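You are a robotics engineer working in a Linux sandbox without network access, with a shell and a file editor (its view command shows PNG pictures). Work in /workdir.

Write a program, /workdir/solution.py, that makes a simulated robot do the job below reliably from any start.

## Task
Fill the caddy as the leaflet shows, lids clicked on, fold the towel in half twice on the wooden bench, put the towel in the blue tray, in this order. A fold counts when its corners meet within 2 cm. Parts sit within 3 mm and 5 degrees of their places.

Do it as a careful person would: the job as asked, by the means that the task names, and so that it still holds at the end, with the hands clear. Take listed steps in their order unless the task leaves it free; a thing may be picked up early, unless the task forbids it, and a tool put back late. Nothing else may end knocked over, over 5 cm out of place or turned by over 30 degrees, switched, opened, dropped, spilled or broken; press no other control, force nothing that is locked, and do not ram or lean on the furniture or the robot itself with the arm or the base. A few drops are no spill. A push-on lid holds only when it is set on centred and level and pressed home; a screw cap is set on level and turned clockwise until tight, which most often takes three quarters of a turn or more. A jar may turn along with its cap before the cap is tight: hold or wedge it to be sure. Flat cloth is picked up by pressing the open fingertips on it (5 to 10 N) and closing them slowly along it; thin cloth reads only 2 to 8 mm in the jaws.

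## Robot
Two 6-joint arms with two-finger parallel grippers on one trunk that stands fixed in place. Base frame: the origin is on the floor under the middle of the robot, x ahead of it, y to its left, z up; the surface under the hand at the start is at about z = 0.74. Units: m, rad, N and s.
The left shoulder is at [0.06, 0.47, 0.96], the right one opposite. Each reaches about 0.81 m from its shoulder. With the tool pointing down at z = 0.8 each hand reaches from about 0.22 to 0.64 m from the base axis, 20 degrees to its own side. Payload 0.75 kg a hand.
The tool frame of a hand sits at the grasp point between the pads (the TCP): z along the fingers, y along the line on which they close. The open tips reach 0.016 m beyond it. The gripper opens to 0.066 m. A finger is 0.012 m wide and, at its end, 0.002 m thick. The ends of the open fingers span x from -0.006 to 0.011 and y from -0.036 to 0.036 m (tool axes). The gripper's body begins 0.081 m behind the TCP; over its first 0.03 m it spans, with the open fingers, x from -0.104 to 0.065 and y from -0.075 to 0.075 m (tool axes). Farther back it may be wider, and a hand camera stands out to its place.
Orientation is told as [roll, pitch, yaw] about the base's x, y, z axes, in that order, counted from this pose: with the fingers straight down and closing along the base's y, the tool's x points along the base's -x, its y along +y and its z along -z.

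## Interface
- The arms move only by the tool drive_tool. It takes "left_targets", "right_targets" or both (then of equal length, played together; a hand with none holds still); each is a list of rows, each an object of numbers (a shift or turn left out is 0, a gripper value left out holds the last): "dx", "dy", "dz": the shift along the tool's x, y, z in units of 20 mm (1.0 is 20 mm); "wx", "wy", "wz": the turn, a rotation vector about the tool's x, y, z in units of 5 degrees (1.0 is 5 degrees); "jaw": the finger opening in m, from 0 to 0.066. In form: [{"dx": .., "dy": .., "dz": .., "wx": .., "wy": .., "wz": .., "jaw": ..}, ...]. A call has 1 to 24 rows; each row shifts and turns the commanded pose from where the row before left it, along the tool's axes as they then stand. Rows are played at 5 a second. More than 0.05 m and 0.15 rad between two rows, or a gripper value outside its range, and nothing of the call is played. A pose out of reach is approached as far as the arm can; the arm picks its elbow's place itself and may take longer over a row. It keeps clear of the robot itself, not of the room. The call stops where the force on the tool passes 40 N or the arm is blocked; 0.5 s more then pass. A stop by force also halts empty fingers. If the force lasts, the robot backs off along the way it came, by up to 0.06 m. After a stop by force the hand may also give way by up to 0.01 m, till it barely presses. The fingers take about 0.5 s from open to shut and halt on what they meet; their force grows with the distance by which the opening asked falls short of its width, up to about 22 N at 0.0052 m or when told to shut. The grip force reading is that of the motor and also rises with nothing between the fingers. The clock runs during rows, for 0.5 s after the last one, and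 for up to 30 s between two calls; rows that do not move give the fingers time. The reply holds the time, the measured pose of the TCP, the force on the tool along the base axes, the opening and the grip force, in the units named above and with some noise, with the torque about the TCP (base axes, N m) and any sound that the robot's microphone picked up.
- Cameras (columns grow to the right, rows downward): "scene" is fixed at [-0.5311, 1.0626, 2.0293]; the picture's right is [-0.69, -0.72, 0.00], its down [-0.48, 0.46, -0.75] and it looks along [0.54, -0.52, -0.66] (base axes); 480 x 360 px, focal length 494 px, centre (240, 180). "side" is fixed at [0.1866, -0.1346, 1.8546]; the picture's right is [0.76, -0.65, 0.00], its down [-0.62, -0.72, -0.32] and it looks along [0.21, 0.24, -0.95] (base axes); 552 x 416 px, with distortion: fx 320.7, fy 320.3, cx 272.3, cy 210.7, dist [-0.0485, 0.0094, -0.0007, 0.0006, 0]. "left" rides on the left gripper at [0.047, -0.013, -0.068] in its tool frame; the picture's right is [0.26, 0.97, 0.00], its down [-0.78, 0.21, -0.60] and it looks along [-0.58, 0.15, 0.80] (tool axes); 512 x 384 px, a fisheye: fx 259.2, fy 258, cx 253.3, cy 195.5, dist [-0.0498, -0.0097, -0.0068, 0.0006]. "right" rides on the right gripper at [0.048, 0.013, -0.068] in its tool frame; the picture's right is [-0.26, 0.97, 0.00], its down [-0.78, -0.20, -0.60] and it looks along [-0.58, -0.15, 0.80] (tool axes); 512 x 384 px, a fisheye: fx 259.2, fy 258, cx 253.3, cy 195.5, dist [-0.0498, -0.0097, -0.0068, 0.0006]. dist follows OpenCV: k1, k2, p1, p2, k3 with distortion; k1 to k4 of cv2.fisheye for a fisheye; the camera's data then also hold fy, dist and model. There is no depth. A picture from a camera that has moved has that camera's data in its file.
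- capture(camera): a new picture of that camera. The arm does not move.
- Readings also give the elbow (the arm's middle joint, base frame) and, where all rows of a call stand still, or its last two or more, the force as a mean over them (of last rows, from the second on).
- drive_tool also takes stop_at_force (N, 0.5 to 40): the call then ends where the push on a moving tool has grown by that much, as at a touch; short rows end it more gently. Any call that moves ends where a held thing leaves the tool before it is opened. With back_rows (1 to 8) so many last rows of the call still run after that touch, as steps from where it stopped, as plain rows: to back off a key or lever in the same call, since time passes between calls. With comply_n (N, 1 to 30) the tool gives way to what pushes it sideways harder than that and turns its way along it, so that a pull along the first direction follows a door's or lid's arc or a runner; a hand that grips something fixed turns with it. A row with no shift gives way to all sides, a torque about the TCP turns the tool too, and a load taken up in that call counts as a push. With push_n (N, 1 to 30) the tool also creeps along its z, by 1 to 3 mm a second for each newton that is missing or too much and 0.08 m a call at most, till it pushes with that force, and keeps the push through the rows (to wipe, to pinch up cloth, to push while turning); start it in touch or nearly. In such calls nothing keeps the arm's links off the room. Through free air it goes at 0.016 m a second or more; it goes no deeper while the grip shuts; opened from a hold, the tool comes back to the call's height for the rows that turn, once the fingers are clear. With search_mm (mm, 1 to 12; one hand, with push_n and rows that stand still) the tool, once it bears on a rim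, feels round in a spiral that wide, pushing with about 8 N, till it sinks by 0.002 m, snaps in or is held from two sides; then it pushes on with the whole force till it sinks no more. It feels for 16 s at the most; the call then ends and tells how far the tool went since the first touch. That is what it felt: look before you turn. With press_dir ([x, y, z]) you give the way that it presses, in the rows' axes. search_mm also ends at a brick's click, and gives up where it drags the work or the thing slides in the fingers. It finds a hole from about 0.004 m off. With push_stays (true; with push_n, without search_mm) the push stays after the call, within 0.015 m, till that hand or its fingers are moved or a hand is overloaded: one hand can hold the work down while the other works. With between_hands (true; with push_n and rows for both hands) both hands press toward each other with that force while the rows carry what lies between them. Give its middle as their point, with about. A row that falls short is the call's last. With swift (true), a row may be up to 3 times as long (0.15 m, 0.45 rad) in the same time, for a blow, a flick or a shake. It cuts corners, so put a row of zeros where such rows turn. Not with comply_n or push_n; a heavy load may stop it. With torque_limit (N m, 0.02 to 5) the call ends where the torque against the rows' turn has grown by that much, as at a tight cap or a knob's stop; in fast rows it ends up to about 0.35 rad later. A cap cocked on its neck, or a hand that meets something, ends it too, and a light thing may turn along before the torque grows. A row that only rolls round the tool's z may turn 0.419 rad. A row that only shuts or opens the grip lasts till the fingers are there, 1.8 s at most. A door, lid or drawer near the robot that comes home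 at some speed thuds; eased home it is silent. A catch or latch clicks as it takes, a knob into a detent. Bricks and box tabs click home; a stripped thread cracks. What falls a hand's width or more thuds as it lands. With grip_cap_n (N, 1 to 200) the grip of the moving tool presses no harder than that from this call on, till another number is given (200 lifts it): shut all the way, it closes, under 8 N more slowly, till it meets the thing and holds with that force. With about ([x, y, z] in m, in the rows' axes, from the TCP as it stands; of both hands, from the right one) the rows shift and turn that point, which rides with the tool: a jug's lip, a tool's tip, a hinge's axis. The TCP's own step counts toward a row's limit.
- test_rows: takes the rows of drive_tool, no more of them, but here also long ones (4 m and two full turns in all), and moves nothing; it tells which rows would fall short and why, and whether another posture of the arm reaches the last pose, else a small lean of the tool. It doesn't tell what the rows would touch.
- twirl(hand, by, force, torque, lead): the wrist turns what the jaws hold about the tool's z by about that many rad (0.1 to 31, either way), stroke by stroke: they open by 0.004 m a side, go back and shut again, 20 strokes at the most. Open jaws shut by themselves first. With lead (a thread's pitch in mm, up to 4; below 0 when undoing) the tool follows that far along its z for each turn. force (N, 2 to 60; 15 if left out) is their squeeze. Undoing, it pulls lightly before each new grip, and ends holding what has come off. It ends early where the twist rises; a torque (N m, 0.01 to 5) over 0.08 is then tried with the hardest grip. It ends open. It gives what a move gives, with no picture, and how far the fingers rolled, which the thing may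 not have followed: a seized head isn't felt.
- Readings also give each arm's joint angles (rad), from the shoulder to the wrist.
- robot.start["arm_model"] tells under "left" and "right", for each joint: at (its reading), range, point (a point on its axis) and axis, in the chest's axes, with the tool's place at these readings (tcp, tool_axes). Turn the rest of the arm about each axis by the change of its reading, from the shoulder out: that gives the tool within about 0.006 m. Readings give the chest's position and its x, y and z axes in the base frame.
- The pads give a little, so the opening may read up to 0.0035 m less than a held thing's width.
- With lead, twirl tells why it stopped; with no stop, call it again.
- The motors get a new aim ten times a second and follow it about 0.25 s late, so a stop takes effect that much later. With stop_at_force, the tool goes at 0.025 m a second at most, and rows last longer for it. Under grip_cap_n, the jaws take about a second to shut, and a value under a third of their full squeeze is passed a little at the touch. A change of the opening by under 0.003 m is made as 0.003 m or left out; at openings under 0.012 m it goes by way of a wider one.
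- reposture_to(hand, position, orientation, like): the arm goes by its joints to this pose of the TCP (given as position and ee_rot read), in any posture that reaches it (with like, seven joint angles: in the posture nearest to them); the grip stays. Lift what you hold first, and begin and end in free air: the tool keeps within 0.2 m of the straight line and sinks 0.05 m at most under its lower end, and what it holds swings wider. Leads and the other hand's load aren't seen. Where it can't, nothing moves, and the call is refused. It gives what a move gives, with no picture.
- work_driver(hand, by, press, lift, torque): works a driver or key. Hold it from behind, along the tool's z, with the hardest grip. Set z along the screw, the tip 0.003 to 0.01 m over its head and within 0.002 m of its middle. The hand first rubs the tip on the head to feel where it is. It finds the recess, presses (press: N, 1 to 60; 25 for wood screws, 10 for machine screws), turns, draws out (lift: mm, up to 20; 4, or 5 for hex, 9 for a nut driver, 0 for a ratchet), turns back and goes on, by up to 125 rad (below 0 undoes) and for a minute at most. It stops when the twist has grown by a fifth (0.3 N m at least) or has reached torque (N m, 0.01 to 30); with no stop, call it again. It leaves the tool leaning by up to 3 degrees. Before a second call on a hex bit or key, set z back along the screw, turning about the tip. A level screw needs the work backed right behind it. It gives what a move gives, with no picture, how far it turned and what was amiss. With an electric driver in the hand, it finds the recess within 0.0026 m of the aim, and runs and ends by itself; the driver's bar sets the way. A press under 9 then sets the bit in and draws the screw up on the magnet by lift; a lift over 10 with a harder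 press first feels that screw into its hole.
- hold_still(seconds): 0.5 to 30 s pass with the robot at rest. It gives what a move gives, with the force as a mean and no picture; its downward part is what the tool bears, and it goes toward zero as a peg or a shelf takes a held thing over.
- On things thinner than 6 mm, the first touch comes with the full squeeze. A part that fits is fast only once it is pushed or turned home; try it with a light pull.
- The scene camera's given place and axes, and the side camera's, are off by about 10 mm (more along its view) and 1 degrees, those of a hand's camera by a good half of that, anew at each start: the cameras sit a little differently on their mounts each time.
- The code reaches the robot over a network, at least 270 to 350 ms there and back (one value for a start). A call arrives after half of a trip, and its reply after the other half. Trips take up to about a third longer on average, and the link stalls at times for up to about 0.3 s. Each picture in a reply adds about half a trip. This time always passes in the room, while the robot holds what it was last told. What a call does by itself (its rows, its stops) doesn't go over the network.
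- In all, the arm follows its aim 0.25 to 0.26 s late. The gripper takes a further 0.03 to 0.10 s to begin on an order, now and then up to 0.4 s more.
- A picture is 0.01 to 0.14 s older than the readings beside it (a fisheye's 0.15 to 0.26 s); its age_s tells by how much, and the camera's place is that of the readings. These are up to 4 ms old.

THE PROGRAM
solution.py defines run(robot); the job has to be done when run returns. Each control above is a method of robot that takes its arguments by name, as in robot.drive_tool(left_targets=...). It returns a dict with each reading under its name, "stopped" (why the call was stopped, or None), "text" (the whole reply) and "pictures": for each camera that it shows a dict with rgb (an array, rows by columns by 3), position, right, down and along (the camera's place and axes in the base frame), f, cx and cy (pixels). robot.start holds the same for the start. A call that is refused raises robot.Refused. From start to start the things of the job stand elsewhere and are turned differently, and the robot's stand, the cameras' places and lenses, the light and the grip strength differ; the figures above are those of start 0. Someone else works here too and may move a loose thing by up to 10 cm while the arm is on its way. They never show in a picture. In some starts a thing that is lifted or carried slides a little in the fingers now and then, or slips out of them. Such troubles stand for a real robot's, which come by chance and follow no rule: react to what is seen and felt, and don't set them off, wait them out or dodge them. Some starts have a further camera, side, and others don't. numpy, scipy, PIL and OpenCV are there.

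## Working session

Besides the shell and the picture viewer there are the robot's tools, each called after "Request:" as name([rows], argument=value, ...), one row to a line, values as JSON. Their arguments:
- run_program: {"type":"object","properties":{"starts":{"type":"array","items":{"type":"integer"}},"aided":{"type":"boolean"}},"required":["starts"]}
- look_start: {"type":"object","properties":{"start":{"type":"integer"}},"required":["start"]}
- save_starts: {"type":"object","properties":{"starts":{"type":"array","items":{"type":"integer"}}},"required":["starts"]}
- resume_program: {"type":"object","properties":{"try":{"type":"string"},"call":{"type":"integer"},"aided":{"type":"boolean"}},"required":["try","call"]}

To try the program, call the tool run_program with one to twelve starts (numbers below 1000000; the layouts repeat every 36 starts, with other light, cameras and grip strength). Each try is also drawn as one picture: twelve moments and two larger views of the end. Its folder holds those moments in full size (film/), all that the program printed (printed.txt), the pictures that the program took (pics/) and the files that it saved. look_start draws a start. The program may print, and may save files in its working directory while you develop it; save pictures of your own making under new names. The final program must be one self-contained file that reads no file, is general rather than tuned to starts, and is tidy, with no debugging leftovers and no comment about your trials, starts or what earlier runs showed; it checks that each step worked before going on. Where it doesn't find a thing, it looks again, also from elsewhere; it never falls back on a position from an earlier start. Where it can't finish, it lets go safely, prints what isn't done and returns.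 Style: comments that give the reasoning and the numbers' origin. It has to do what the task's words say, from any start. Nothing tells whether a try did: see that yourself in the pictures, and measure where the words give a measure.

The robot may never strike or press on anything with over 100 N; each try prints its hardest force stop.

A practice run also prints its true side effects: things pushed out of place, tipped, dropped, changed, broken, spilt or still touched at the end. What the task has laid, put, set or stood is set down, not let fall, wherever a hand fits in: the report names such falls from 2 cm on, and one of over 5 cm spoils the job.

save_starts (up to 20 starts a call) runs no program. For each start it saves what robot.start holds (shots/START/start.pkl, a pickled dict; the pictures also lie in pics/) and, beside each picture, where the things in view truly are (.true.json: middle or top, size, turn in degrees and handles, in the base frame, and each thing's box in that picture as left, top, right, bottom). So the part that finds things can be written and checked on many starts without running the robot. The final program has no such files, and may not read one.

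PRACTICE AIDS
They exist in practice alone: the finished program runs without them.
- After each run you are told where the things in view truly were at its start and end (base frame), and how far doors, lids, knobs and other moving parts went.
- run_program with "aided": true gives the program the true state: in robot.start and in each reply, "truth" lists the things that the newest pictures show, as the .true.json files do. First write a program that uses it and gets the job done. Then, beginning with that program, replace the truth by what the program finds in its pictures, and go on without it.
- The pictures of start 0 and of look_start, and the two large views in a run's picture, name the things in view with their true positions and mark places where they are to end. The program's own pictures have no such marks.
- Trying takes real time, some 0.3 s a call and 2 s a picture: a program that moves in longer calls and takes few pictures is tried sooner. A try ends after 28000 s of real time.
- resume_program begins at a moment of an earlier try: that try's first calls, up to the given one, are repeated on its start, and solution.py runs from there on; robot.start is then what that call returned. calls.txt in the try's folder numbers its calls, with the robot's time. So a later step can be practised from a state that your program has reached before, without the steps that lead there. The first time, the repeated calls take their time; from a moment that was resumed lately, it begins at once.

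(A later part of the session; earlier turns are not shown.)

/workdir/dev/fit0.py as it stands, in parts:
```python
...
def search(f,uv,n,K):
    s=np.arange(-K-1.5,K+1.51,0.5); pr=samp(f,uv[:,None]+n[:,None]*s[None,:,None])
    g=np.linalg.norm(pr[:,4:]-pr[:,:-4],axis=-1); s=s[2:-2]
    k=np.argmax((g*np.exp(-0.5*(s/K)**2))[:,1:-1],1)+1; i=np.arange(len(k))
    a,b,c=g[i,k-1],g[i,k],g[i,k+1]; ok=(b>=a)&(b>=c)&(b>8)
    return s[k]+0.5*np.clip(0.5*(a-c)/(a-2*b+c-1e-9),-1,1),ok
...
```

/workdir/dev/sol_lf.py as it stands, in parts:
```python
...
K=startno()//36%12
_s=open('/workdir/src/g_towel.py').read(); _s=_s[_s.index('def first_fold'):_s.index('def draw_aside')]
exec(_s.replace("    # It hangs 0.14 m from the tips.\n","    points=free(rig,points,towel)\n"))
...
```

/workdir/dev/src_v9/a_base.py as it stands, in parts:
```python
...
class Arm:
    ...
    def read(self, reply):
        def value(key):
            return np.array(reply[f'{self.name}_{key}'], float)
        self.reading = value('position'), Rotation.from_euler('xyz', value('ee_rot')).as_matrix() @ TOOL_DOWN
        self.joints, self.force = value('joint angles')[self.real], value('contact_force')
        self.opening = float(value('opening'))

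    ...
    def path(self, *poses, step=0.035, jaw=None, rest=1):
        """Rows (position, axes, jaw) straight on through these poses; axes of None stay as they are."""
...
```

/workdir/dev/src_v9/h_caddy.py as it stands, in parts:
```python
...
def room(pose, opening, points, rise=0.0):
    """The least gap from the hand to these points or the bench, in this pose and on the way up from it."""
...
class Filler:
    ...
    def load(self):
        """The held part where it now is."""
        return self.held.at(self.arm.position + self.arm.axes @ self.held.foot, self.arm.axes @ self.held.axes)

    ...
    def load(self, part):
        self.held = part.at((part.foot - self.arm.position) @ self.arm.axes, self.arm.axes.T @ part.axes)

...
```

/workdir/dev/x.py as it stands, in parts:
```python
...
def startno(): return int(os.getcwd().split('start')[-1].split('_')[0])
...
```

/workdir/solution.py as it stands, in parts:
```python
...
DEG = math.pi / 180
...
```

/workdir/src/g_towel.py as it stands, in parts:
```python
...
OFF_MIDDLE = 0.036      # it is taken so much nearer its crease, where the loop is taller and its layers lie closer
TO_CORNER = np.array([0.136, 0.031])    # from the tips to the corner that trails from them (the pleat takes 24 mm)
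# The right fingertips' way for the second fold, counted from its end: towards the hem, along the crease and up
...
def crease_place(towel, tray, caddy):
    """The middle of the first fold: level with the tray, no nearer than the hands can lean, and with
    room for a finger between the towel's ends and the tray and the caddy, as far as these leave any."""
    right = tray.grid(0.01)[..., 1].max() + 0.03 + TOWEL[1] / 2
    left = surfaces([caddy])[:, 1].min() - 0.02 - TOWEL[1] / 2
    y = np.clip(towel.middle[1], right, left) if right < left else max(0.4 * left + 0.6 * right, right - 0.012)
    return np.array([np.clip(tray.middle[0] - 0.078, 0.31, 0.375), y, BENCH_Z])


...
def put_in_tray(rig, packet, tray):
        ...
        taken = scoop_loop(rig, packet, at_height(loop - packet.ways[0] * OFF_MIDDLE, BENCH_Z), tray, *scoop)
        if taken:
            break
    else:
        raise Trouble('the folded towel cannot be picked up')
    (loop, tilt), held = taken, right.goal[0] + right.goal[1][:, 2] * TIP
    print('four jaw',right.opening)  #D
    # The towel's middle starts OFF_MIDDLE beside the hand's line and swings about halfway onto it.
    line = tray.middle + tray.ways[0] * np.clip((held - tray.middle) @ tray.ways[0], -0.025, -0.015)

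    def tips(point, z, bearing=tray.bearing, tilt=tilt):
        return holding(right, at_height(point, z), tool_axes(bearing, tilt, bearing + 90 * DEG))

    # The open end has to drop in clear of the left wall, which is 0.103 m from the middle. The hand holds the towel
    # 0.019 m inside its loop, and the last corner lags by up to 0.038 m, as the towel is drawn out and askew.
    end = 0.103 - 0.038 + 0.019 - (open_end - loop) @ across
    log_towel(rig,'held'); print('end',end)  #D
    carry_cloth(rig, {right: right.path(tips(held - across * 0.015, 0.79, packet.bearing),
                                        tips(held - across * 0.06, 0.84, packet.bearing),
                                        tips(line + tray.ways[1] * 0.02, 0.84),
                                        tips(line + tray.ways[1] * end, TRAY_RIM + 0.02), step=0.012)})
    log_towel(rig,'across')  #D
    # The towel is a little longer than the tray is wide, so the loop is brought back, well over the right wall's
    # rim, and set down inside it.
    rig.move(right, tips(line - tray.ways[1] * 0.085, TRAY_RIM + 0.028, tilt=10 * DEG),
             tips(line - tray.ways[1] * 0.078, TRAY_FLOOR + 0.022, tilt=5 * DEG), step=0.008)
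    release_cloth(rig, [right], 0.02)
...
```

```bash
cd /workdir && d=$(ls -d runs/*2098); tail -24 $d/out.txt | cut -c1-260; cat > dev/tr.py <<'E'
import sys,re,glob,os,numpy as np,itertools,pickle
np.set_printoptions(precision=1,suppress=True,linewidth=200)
rows=[]
for d in sorted(glob.glob('/workdir/runs/*')):
    name=d.split('/')[-1]
    if not int(sys.argv[1])<=int(name[:3])<=int(sys.argv[2]) or not os.path.exists(d+'/out.txt'): continue
    t=open(d+'/out.txt').read(); C={m[1]:np.array(eval(m[2])) for m in re.finditer(r'\] (.*) corners (\[\[.*\]\]) top (\S+)',t)}
    if any(k not in C for k in ('in tray','fold 2','held','across')): continue
    L=pickle.load(open(d+'/log.pkl','rb')); tray=[x for e in L['log'] for x in (e['reply'].get('truth') or []) if 'tray' in x['name']]
    tray=tray[len(tray)//2]; m=L['marks']
    pos=lambda k:[e['reply'] for e in L['log'][:m[k]] if 'right_position' in e['reply']][-1]
    h=np.array(pos('held')['right_position'])*1000; a=np.array(pos('across')['right_position'])*1000
    c,e=C['held'].astype(float),C['across'].astype(float)
    if max(np.linalg.norm(p-q) for p,q in itertools.combinations(c,2))>30: continue
    rel=lambda c:(c-c[2])[:,:2]
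    dd=rel(e)-rel(c); room=re.findall(r'scoop room (\S+) (\S+) (\S+)',t); jaw=float(re.findall(r'four jaw (\S+)',t)[0])*1000
    top=float(re.search(r'fold 2 corners.*top (\S+)',t)[1])*1000-740
    v=re.search(r'VAR (.*)',t)
    rows.append((name,dd[0],dd[1],dd[3],tray['yaw'],a[0]-h[0],c[2,0]-h[0],c[2,1]-h[1],e[2,0]-a[0],e[2,1]-a[1],float(room[-1][1]),len(room),jaw,top,tray['centre'][1]*1000-h[1],v[1] if v else ''))
rows.sort(key=lambda r:(r[1]-r[2])@[1,-1])
for r in rows: print(r[0][-4:],'d0',r[1],'d1',r[2],'d3',r[3],'yaw %4d dx %4.0f c2 %4.0f %4.0f -> %4.0f %4.0f tilt %2.0f n%d jaw %.1f top %2.0f ty %4.0f %s'%r[4:])
E
python dev/tr.py 84 96
```

```text
[59] touch corners [[474, 90, 746], [473, 92, 745], [473, 89, 742], [474, 82, 741]] top 0.769 open 0.27 d01 2 d23 7 d03 9 d12 4 
[60] t=132.2 shut r p=[ 0.3596 -0.1031  0.7554] e=[ 1.1 -1.3  1.6] eR=[-0.1 -0.1 -0.4] F=[-5.4 -7.1  8.3] jaw=0.0007
[60] shut corners [[477, 95, 747], [476, 98, 745], [477, 96, 742], [478, 89, 741]] top 0.773 open 0.26 d01 3 d23 7 d03 8 d12 3 
pinched [0.0007]
scoop room 0.069 30 0.0005000000000000286
[74] t=156.3 touch r p=[ 0.3592 -0.1236  0.7628] e=[2.8 0.5 0. ] eR=[-0.1 -0.4 -0.4] F=[-3.  -1.4  3.2] jaw=0.0347
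[74] touch corners [[476, 92, 747], [475, 95, 745], [476, 92, 742], [477, 86, 741]] top 0.768 open 0.27 d01 3 d23 6 d03 8 d12 4 
[75] t=164.7 shut r p=[ 0.3616 -0.1013  0.7563] e=[ 3.1 -0.5  2.5] eR=[ 0.4 -0.2 -0.8] F=[-1.8 -3.4  8.4] jaw=0.0
[75] shut corners [[479, 95, 746], [477, 100, 746], [478, 97, 742], [479, 90, 741]] top 0.773 open 0.26 d01 5 d23 7 d03 7 d12 5 
[76] STOPPED stopped in row 5 (right hand): the held thing left the tool; the commanded pose is now the measured one
pinched [0.0]
scoop room 0.070 30 -0.0004999999999999723
[89] t=189.7 touch r p=[ 0.3551 -0.1204  0.7637] e=[-1.7  0.   0.1] eR=[-0.2  0.5 -0.1] F=[-4.8 -4.6  5.6] jaw=0.0394
[89] touch corners [[477, 89, 746], [476, 94, 746], [476, 91, 742], [477, 85, 741]] top 0.765 open 0.27 d01 5 d23 6 d03 6 d12 5 
[90] t=193.4 shut r p=[ 0.359  -0.1049  0.7554] e=[ 0.7 -1.1  1.8] eR=[ 0.2  0.3 -0.5] F=[-4.2 -5.6  9.2] jaw=0.0041
[90] shut corners [[478, 92, 746], [476, 97, 746], [477, 95, 742], [478, 88, 741]] top 0.769 open 0.25 d01 5 d23 7 d03 6 d12 4 
pinched [0.002]
four jaw 0.002
[91] held corners [[478, 91, 746], [476, 97, 746], [477, 95, 742], [478, 88, 741]] top 0.775 open 0.26 d01 6 d23 7 d03 5 d12 4 
end -0.1315000000000001
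[93] across corners [[443, -235, 750], [427, -221, 752], [430, -223, 748], [434, -229, 746]] top 0.806 open 0.26 d01 21 d23 7 d03 11 d12 5 
[98] in tray corners [[443, -236, 750], [427, -222, 752], [429, -224, 748], [434, -230, 746]] top 0.791 open 0.22 d01 21 d23 8 d03 11 d12 4 
in tray 0.7583695652173913 0.0
DONE True 213.8Traceback (most recent call last):
  File "/workdir/dev/tr.py", line 19, in <module>
    rows.append((name,dd[0],dd[1],dd[3],tray['yaw'],a[0]-h[0],c[2,0]-h[0],c[2,1]-h[1],e[2,0]-a[0],e[2,1]-a[1],float(room[-1][1]),len(room),jaw,top,tray['centre'][1]*1000-h[1],v[1] if v else ''))
                                                                                                                                                   ~~~~^^^^^^^^^^
KeyError: 'centre'
```

```bash
cd /workdir && python - <<'E'
import pickle,glob
L=pickle.load(open(glob.glob('runs/*2098')[0]+'/log.pkl','rb'))
print([x for x in L['start']['truth'] if 'tray' in x['name']])
E
sed -i "s/if 'tray' in x\['name'\]\]/if x['name']=='blue tray']/; s/tray\['centre'\]\[1\]/(tray.get('centre') or tray.get('top') or tray.get('middle'))[1]/" dev/tr.py; python dev/tr.py 84 96
```

```text
[{'name': 'blue tray', 'top': [0.415, -0.315, 0.745], 'size': [0.206, 0.276], 'yaw': -90.0}, {'name': 'blue tray', 'centre': [0.415, -0.315, 0.755], 'size': [0.216, 0.286, 0.03], 'yaw': -90.0, 'tilt': 0, 'foot_top_z': [0.74, 0.77]}]
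2054 d0 [0. 4.] d1 [1. 2.] d3 [4. 2.] yaw  -90 dx   32 c2  116  203 ->   56  229 tilt 30 n1 jaw 3.5 top 40 ty -208 0.032
2074 d0 [0. 5.] d1 [0. 2.] d3 [3. 1.] yaw  -90 dx   33 c2  107  197 ->   72  214 tilt 30 n1 jaw 4.2 top 34 ty -214 (0.02, 0.032)
2081 d0 [1. 4.] d1 [1. 1.] d3 [1. 0.] yaw  -90 dx   32 c2  107  195 ->   88  205 tilt 30 n1 jaw 3.6 top 47 ty -224 
2091 d0 [-1. -3.] d1 [-2. -7.] d3 [2. 7.] yaw  -90 dx    4 c2  109  201 ->   43  226 tilt 30 n1 jaw 2.9 top 34 ty -212 -0.004
2040 d0 [-1.  0.] d1 [-1. -2.] d3 [ 3. -1.] yaw  -90 dx   12 c2   97  204 ->   64  212 tilt 30 n1 jaw 3.0 top 30 ty -199 
2061 d0 [4. 2.] d1 [ 3. -1.] d3 [4. 2.] yaw  -90 dx   58 c2  152  172 ->   57  225 tilt 30 n1 jaw 2.8 top 43 ty -228 0.046
2072 d0 [-1.  4.] d1 [1. 4.] d3 [ 4. -1.] yaw  -90 dx   40 c2  126  199 ->   82  220 tilt 30 n1 jaw 2.0 top 32 ty -218 (0.02, 0.032)
2100 d0 [-2.  3.] d1 [-1.  2.] d3 [2. 1.] yaw  -90 dx   36 c2  122  189 ->   70  212 tilt 30 n1 jaw 4.0 top 39 ty -223 0.036
2048 d0 [-1.  3.] d1 [-1.  2.] d3 [0. 0.] yaw  -90 dx    5 c2   89  208 ->   80  205 tilt 30 n1 jaw 3.3 top 34 ty -201 
2052 d0 [1. 3.] d1 [-1.  0.] d3 [4. 2.] yaw  -90 dx   41 c2  125  194 ->   55  223 tilt 30 n1 jaw 2.9 top 31 ty -213 0.032
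2064 d0 [-2.  2.] d1 [-1.  2.] d3 [2. 2.] yaw  -90 dx   21 c2  111  199 ->   69  210 tilt 30 n1 jaw 3.5 top 39 ty -216 (0.02, 0.032)
2069 d0 [ 0. -9.] d1 [  0. -10.] d3 [1. 4.] yaw  -90 dx   32 c2  101  205 ->   45  227 tilt 30 n1 jaw 3.1 top 30 ty -209 (0.015, 0.029)
2029 d0 [-2.  4.] d1 [0. 6.] d3 [2. 0.] yaw  -90 dx   11 c2  101  206 ->   70  216 tilt 30 n1 jaw 3.2 top 39 ty -202 
2031 d0 [-4. -2.] d1 [-4. -2.] d3 [ 4. -1.] yaw  -90 dx   19 c2  113  193 ->   70  209 tilt 30 n1 jaw 3.2 top 33 ty -211 
2073 d0 [  2. -10.] d1 [  2. -10.] d3 [3. 1.] yaw  -90 dx   20 c2  108  205 ->   63  228 tilt 30 n1 jaw 3.1 top 36 ty -216 (0.015, 0.029)
2079 d0 [9. 3.] d1 [6. 0.] d3 [1. 0.] yaw  -90 dx    6 c2  116  195 ->   88  206 tilt 30 n1 jaw 3.2 top 33 ty -210 
2039 d0 [0. 5.] d1 [-1.  5.] d3 [ 0. -1.] yaw  -90 dx    9 c2   90  201 ->   70  205 tilt 30 n1 jaw 3.6 top 47 ty -201 
2084 d0 [0. 2.] d1 [0. 3.] d3 [2. 0.] yaw  -90 dx   20 c2  101  210 ->   73  215 tilt 30 n1 jaw 2.6 top 38 ty -209 
2036 d0 [2. 0.] d1 [0. 0.] d3 [3. 1.] yaw  -90 dx   16 c2   99  195 ->   56  210 tilt 30 n1 jaw 3.2 top 35 ty -217 
2068 d0 [ 5. -6.] d1 [ 3. -6.] d3 [5. 7.] yaw  -90 dx   32 c2  107  207 ->   29  238 tilt 30 n1 jaw 5.5 top 33 ty -216 (0.02, 0.032)
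2077 d0 [  6. -12.] d1 [  5. -11.] d3 [3. 1.] yaw  -90 dx   23 c2  106  208 ->   39  237 tilt 30 n1 jaw 6.4 top 27 ty -210 
2078 d0 [0. 1.] d1 [0. 3.] d3 [ 2. -1.] yaw  -90 dx   22 c2  113  202 ->   74  215 tilt 30 n1 jaw 2.6 top 36 ty -211 
2059 d0 [  6. -13.] d1 [  5. -11.] d3 [4. 3.] yaw  -90 dx   62 c2  141  176 ->   62  210 tilt 30 n4 jaw 3.7 top 34 ty -234 0.046
2065 d0 [ 4. -3.] d1 [ 1. -3.] d3 [3. 7.] yaw  -90 dx   30 c2  122  197 ->   19  237 tilt 30 n1 jaw 2.5 top 30 ty -211 (0.015, 0.029)
2070 d0 [ 1. -3.] d1 [-1. -2.] d3 [0. 7.] yaw  -90 dx   42 c2  131  187 ->   83  215 tilt 30 n4 jaw 2.8 top 32 ty -236 (0.02, 0.032)
2071 d0 [-3. -2.] d1 [-2.  2.] d3 [4. 2.] yaw  -90 dx   14 c2  100  208 ->   30  238 tilt 30 n1 jaw 3.1 top 36 ty -212 (0.015, 0.029)
2088 d0 [1. 1.] d1 [-3.  0.] d3 [0. 3.] yaw  -90 dx   23 c2  110  193 ->   68  216 tilt 30 n1 jaw 2.5 top 40 ty -225 -0.002
2108 d0 [1. 1.] d1 [0. 3.] d3 [2. 2.] yaw  -90 dx   37 c2  118  189 ->   82  211 tilt 30 n1 jaw 3.9 top 27 ty -223 0.036
2110 d0 [1. 0.] d1 [1. 3.] d3 [2. 0.] yaw  -90 dx   48 c2  120  195 ->   90  212 tilt 30 n1 jaw 3.9 top 36 ty -219 0.036
2111 d0 [  4. -10.] d1 [ 3. -8.] d3 [1. 3.] yaw  -90 dx   54 c2  128  189 ->   64  229 tilt 30 n1 jaw 3.4 top 31 ty -213 0.048
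2066 d0 [0. 1.] d1 [-1.  4.] d3 [3. 0.] yaw  -90 dx   41 c2  118  198 ->   72  218 tilt 30 n1 jaw 2.7 top 43 ty -217 (0.02, 0.032)
2097 d0 [ 1. -1.] d1 [0. 2.] d3 [3. 1.] yaw  -90 dx   32 c2  128  188 ->   75  217 tilt 30 n1 jaw 3.7 top 42 ty -222 -0.004
2103 d0 [ 2. -9.] d1 [ -4. -11.] d3 [7. 7.] yaw  -90 dx   58 c2  147  190 ->    8  247 tilt 30 n1 jaw 1.5 top 37 ty -227 0.048
2109 d0 [ 1. -3.] d1 [-1. -1.] d3 [6. 2.] yaw  -90 dx   60 c2  142  186 ->   62  236 tilt 30 n1 jaw 3.5 top 31 ty -222 0.048
2041 d0 [ 0. -3.] d1 [-4. -2.] d3 [2. 1.] yaw  -90 dx   24 c2  107  204 ->   64  216 tilt 30 n1 jaw 3.0 top 31 ty -206 
2060 d0 [  2. -11.] d1 [ 1. -7.] d3 [2. 3.] yaw  -90 dx   26 c2  108  212 ->   37  240 tilt 30 n1 jaw 2.9 top 26 ty -198 0.032
2056 d0 [ 4. -7.] d1 [ 2. -3.] d3 [2. 3.] yaw  -90 dx   30 c2  120  201 ->   52  225 tilt 30 n1 jaw 3.1 top 31 ty -214 0.032
2075 d0 [  7. -10.] d1 [ 4. -7.] d3 [1. 3.] yaw  -90 dx   19 c2  101  205 ->   64  217 tilt 30 n1 jaw 3.1 top 33 ty -207 (0.015, 0.029)
2089 d0 [12.  5.] d1 [3. 2.] d3 [3. 3.] yaw  -90 dx   24 c2  112  205 ->   62  223 tilt 30 n1 jaw 3.0 top 36 ty -213 -0.004
2090 d0 [ 4. -8.] d1 [ 0. -6.] d3 [6. 6.] yaw  -90 dx   35 c2  119  206 ->   32  246 tilt 30 n1 jaw 4.8 top 32 ty -206 -0.002
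2104 d0 [11. -2.] d1 [ 4. -3.] d3 [4. 1.] yaw  -90 dx   62 c2  129  198 ->   72  223 tilt 30 n1 jaw 3.1 top 29 ty -214 0.036
2083 d0 [ 6. -2.] d1 [2. 1.] d3 [ 3. -2.] yaw  -90 dx   11 c2  120  208 ->   76  224 tilt 30 n1 jaw 1.9 top 30 ty -218 
2085 d0 [  7. -14.] d1 [  2. -12.] d3 [3. 3.] yaw  -90 dx   25 c2  106  208 ->   47  234 tilt 30 n1 jaw 3.7 top 32 ty -209 
2096 d0 [  3. -10.] d1 [ 2. -4.] d3 [4. 1.] yaw  -90 dx   22 c2  103  208 ->   37  227 tilt 30 n1 jaw 3.5 top 32 ty -209 -0.002
2106 d0 [ 2. -4.] d1 [-2. -1.] d3 [-1.  6.] yaw  -90 dx   59 c2  134  198 ->   95  218 tilt 30 n2 jaw 2.8 top 31 ty -217 0.036
2058 d0 [ 7. -5.] d1 [ 0. -4.] d3 [4. 2.] yaw  -90 dx   33 c2  116  206 ->   39  234 tilt 30 n1 jaw 3.2 top 31 ty -204 0.032
2101 d0 [ 2. -3.] d1 [1. 4.] d3 [2. 7.] yaw  -90 dx   54 c2  142  196 ->   55  240 tilt 30 n1 jaw 3.3 top 34 ty -219 0.048
2105 d0 [ 5. -6.] d1 [6. 3.] d3 [3. 5.] yaw  -90 dx   64 c2  142  181 ->   60  215 tilt 30 n2 jaw 1.9 top 44 ty -239 0.048
2025 d0 [ 5. -7.] d1 [ 0. -3.] d3 [2. 2.] yaw  -90 dx   20 c2  115  194 ->   44  222 tilt 30 n1 jaw 3.1 top 42 ty -214 
2067 d0 [10. -3.] d1 [ 1. -3.] d3 [ 3. -1.] yaw  -90 dx   30 c2  125  185 ->   39  215 tilt 30 n1 jaw 3.6 top 36 ty -220 (0.015, 0.029)
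2033 d0 [ 5. -2.] d1 [1. 4.] d3 [ 1. -1.] yaw  -90 dx   20 c2   93  205 ->   79  202 tilt 30 n1 jaw 3.4 top 37 ty -199 
2057 d0 [12.  0.] d1 [4. 2.] d3 [2. 0.] yaw  -90 dx   59 c2  147  183 ->   88  214 tilt 30 n1 jaw 3.7 top 35 ty -215 0.046
2080 d0 [  6. -10.] d1 [ -4. -10.] d3 [2. 4.] yaw  -90 dx   46 c2  140  182 ->   48  232 tilt 30 n4 jaw 2.4 top 34 ty -233 
2093 d0 [ 1. -7.] d1 [-6. -4.] d3 [4. 2.] yaw  -90 dx   24 c2  122  192 ->   28  230 tilt 30 n2 jaw 1.9 top 35 ty -229 -0.004
2062 d0 [16. -1.] d1 [3. 0.] d3 [5. 3.] yaw  -90 dx   39 c2  128  188 ->   58  216 tilt 30 n1 jaw 5.1 top 39 ty -212 0.032
2094 d0 [ 5. -5.] d1 [-6. -2.] d3 [5. 7.] yaw  -90 dx   31 c2  127  199 ->   16  237 tilt 30 n3 jaw 1.8 top 32 ty -219 -0.002
2102 d0 [ 4. -8.] d1 [-3. -1.] d3 [2. 5.] yaw  -90 dx   62 c2  130  192 ->   26  239 tilt 30 n1 jaw 3.1 top 36 ty -223 0.036
2044 d0 [13. -6.] d1 [ 1. -1.] d3 [-1.  0.] yaw  -90 dx   45 c2  107  194 ->   79  204 tilt 30 n1 jaw 4.0 top 35 ty -214 
2053 d0 [ 14. -15.] d1 [ 4. -8.] d3 [2. 6.] yaw  -90 dx   44 c2  133  189 ->   56  225 tilt 30 n4 jaw 4.1 top 38 ty -221 0.046
2076 d0 [  6. -14.] d1 [-5. -7.] d3 [6. 6.] yaw  -90 dx   33 c2  117  200 ->   25  239 tilt 30 n3 jaw 2.0 top 28 ty -205 
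2087 d0 [  9. -14.] d1 [ 0. -1.] d3 [4. 5.] yaw  -90 dx   21 c2  114  198 ->   59  225 tilt 30 n1 jaw 2.8 top 36 ty -223 
2098 d0 [12. -8.] d1 [-2.  0.] d3 [3. 1.] yaw  -90 dx   28 c2  120  199 ->   45  228 tilt 30 n3 jaw 2.0 top 29 ty -211 -0.002
2047 d0 [ 12. -16.] d1 [ 0. -5.] d3 [2. 3.] yaw  -90 dx    5 c2  102  198 ->   60  206 tilt 30 n1 jaw 3.2 top 34 ty -207 
2095 d0 [13. -9.] d1 [-1.  0.] d3 [ 6. -1.] yaw  -90 dx   41 c2  130  191 ->   39  230 tilt 30 n2 jaw 1.6 top 34 ty -234 -0.004
2026 d0 [ 13. -10.] d1 [0. 1.] d3 [1. 0.] yaw  -90 dx    8 c2   94  203 ->   73  211 tilt 30 n1 jaw 8.2 top 37 ty -205 
2092 d0 [ 16. -14.] d1 [-1.  6.] d3 [3. 2.] yaw  -90 dx   22 c2  110  200 ->   34  226 tilt 30 n1 jaw 2.2 top 35 ty -215 -0.002
```

```bash
cd /workdir && cat dev/pin.py; python dev/pin.py 93 96 | cut -c1-200
```

```text
import sys,re,glob,os,pickle,numpy as np
R=[]
for d in sorted(glob.glob('/workdir/runs/*')):
    name=d.split('/')[-1]
    if not int(sys.argv[1])<=int(name[:3])<=int(sys.argv[2]) or not os.path.exists(d+'/out.txt'): continue
    t=open(d+'/out.txt').read(); C={m[1]:np.array(eval(m[2])) for m in re.finditer(r'\] (.*) corners (\[\[.*\]\]) top (\S+)',t)}
    if 'fold 1' not in C or not os.path.exists(d+'/log.pkl'): continue
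    L=pickle.load(open(d+'/log.pkl','rb')); log=L['log']
    ks=[i for i,c in enumerate(log) if c['name']=='drive_tool' and 'left_targets' in c['kw'] and 'right_targets' in c['kw'] and 0.025<c['kw']['left_targets'][0].get('jaw',1)<0.055 and c['kw']['left_targets'][-1]['jaw']==0]
    k=ks[-1]
    def cor(i):
        T=[t for t in log[i]['reply'].get('truth') or [] if t['name']=='towel']; return np.array(T[0]['own_corners'])*1000 if T else np.full((4,3),np.nan)
    a,b=cor(k-1),cor(k+1); r0,r1=log[k-1]['reply'],log[k]['reply']; r2=log[k+1]['reply']
    f=C['fold 1']; s=f"{name[-4:]} "
    T=[t for t in log[k-4]['reply'].get('truth') or [] if t['name']=='towel']
    for h,(i,j),m in (('right',(0,1),(f[1]-f[0])[0]-13),('left',(3,2),(f[2]-f[3])[0])):
        s+=f"| {h[0]} m={m:3d} near{(b[i]-a[i])[0]:4.0f} far{(b[j]-a[j])[0]:4.0f} dx{(r1[h+'_position'][0]-r0[h+'_position'][0])*1000:5.1f} dz{(r1[h+'_position'][2]-r0[h+'_position'][2])*1000:5.1f} z{r0[h+'_position'][2]*1000:4.0f} jaw {r1[h+'_opening']*1000:.1f},{r2[h+'_opening']*1000:.1f} "
    R.append(((f[1]-f[0])[0],s+(' P' if 'pinned True' in t else '')+(' STOP' if r1['stopped'] else '')+(f" top {T[0]['top_z']}" if T else '')))
for r in sorted(R): print(r[1])
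t325 | r m=-40 near  14 far -18 dx -2.5 dz  0.1 z 758 jaw 2.5,2.7 | l m= -1 near  16 far -21 dx  0.5 dz  0.1 z 757 jaw 2.2,2.2  top 0.767
2118 | r m= -3 near  15 far -24 dx  1.0 dz -0.1 z 755 jaw 2.1,2.1 | l m= -1 near  16 far -22 dx -2.9 dz  0.0 z 758 jaw 2.6,2.6  top 0.743
2122 | r m= -3 near  18 far -21 dx -1.1 dz  0.1 z 758 jaw 2.2,2.2 | l m=  0 near  18 far -21 dx -3.6 dz -0.3 z 758 jaw 2.2,2.2  top 0.743
2112 | r m= -1 near  14 far -23 dx -0.6 dz  0.1 z 758 jaw 2.4,2.4 | l m=  1 near  15 far -21 dx -0.9 dz  0.1 z 758 jaw 2.4,2.4  top 0.743
2125 | r m= -1 near  24 far -18 dx -3.7 dz -0.2 z 759 jaw 2.3,2.3 | l m=  2 near  14 far -23 dx -1.7 dz -0.1 z 757 jaw 2.3,2.3  top 0.743
2127 | r m= -1 near  21 far -19 dx -0.1 dz  0.0 z 757 jaw 2.2,2.2 | l m= -1 near  20 far -19 dx -1.1 dz  0.0 z 758 jaw 2.4,2.4  top 0.743
2130 | r m= -1 near  13 far -25 dx -1.0 dz  0.0 z 759 jaw 2.3,2.3 | l m=  0 near  20 far -16 dx  0.0 dz  0.1 z 757 jaw 2.3,2.3  top 0.743
2120 | r m=  0 near  18 far -21 dx -0.4 dz  0.1 z 757 jaw 2.2,2.2 | l m= -1 near  16 far -21 dx -0.6 dz  0.2 z 759 jaw 2.5,2.5  top 0.743
2114 | r m=  1 near  13 far -25 dx -1.0 dz  0.1 z 757 jaw 1.9,1.9 | l m=  1 near  16 far -22 dx -1.5 dz  0.0 z 757 jaw 2.2,2.2  top 0.743
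2126 | r m=  1 near  12 far -26 dx -2.1 dz -0.2 z 757 jaw 2.2,2.1 | l m=  1 near  21 far -18 dx -1.0 dz  0.0 z 757 jaw 2.1,1.9  top 0.743
2131 | r m=  1 near  19 far -20 dx -3.8 dz  0.1 z 757 jaw 2.1,2.1 | l m=  0 near  19 far -20 dx -3.8 dz -0.3 z 757 jaw 2.1,2.1  top 0.743
2128 | r m=  2 near  15 far -24 dx -3.7 dz -0.2 z 757 jaw 2.1,2.1 | l m=  1 near  16 far -23 dx -1.6 dz  0.1 z 757 jaw 2.1,2.1  top 0.743
2113 | r m=  4 near  13 far -25 dx -0.8 dz  0.3 z 758 jaw 2.3,2.3 | l m=  0 near  15 far -23 dx -0.1 dz  0.2 z 757 jaw 2.3,2.3  P top 0.754
2129 | r m=  4 near  23 far -18 dx -2.4 dz  0.0 z 756 jaw 2.0,2.0 | l m=  0 near  13 far -23 dx  0.1 dz  0.0 z 758 jaw 2.2,2.2  top 0.743
2116 | r m=  8 near  14 far -24 dx -1.1 dz -0.1 z 759 jaw 2.5,2.5 | l m= -2 near  15 far -22 dx -1.5 dz  0.0 z 758 jaw 2.4,2.4  top 0.743
2117 | r m= 12 near  16 far -14 dx  0.5 dz  0.1 z 757 jaw 2.1,2.1 | l m= -3 near  12 far -23 dx -2.6 dz -0.2 z 759 jaw 2.1,2.1  P top 0.743
2124 | r m= 16 near  29 far -30 dx -2.1 dz  0.1 z 759 jaw 2.5,2.5 | l m=  1 near  17 far -22 dx -1.9 dz  0.1 z 759 jaw 2.5,2.2  top 0.743
2121 | r m= 30 near  30 far -16 dx -2.7 dz  0.0 z 759 jaw 2.2,2.2 | l m=  1 near  16 far -24 dx -2.3 dz -0.3 z 760 jaw 2.0,2.0  top 0.743
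2119 | r m= 32 near  35 far -14 dx -0.2 dz  0.2 z 757 jaw 2.2,2.2 | l m=  5 near  22 far -22 dx -0.1 dz -0.5 z 756 jaw 2.2,2.2  top 0.743
```

```bash
cd /workdir && python - <<'E'
s=open('src/g_towel.py').read()
s=s.replace("""TO_CORNER = np""","""SWERVE = 0 * DEG
CREASE_BACK = 0.078
TO_CORNER = np""",1)
s=s.replace("np.clip(tray.middle[0] - 0.078, 0.31, 0.375)","np.clip(tray.middle[0] - CREASE_BACK, 0.31, 0.385)")
s=s.replace("""np.clip((held - tray.middle) @ tray.ways[0], -0.025, -0.015)""","""np.clip((held - tray.middle) @ tray.ways[0], -0.018, -0.012)""")
s=s.replace("def tips(point, z, bearing=tray.bearing, tilt=tilt):","def tips(point, z, bearing=tray.bearing + SWERVE, tilt=tilt):")
s=s.replace("tips(held - across * 0.06, 0.84, packet.bearing),","tips(held - across * 0.06, 0.84, packet.bearing + SWERVE * 0.3),")
open('src/g_towel.py','w').write(s)
E
cat > dev/var.py <<'E'
SWERVE,CREASE_BACK=[(14*DEG,0.078),(24*DEG,0.078),(14*DEG,0.048),(24*DEG,0.048)][startno()%4]
print('VAR',round(SWERVE/DEG),CREASE_BACK)
E
cp dev/sol_tw.py solution.py
```

```text
(no output)
```

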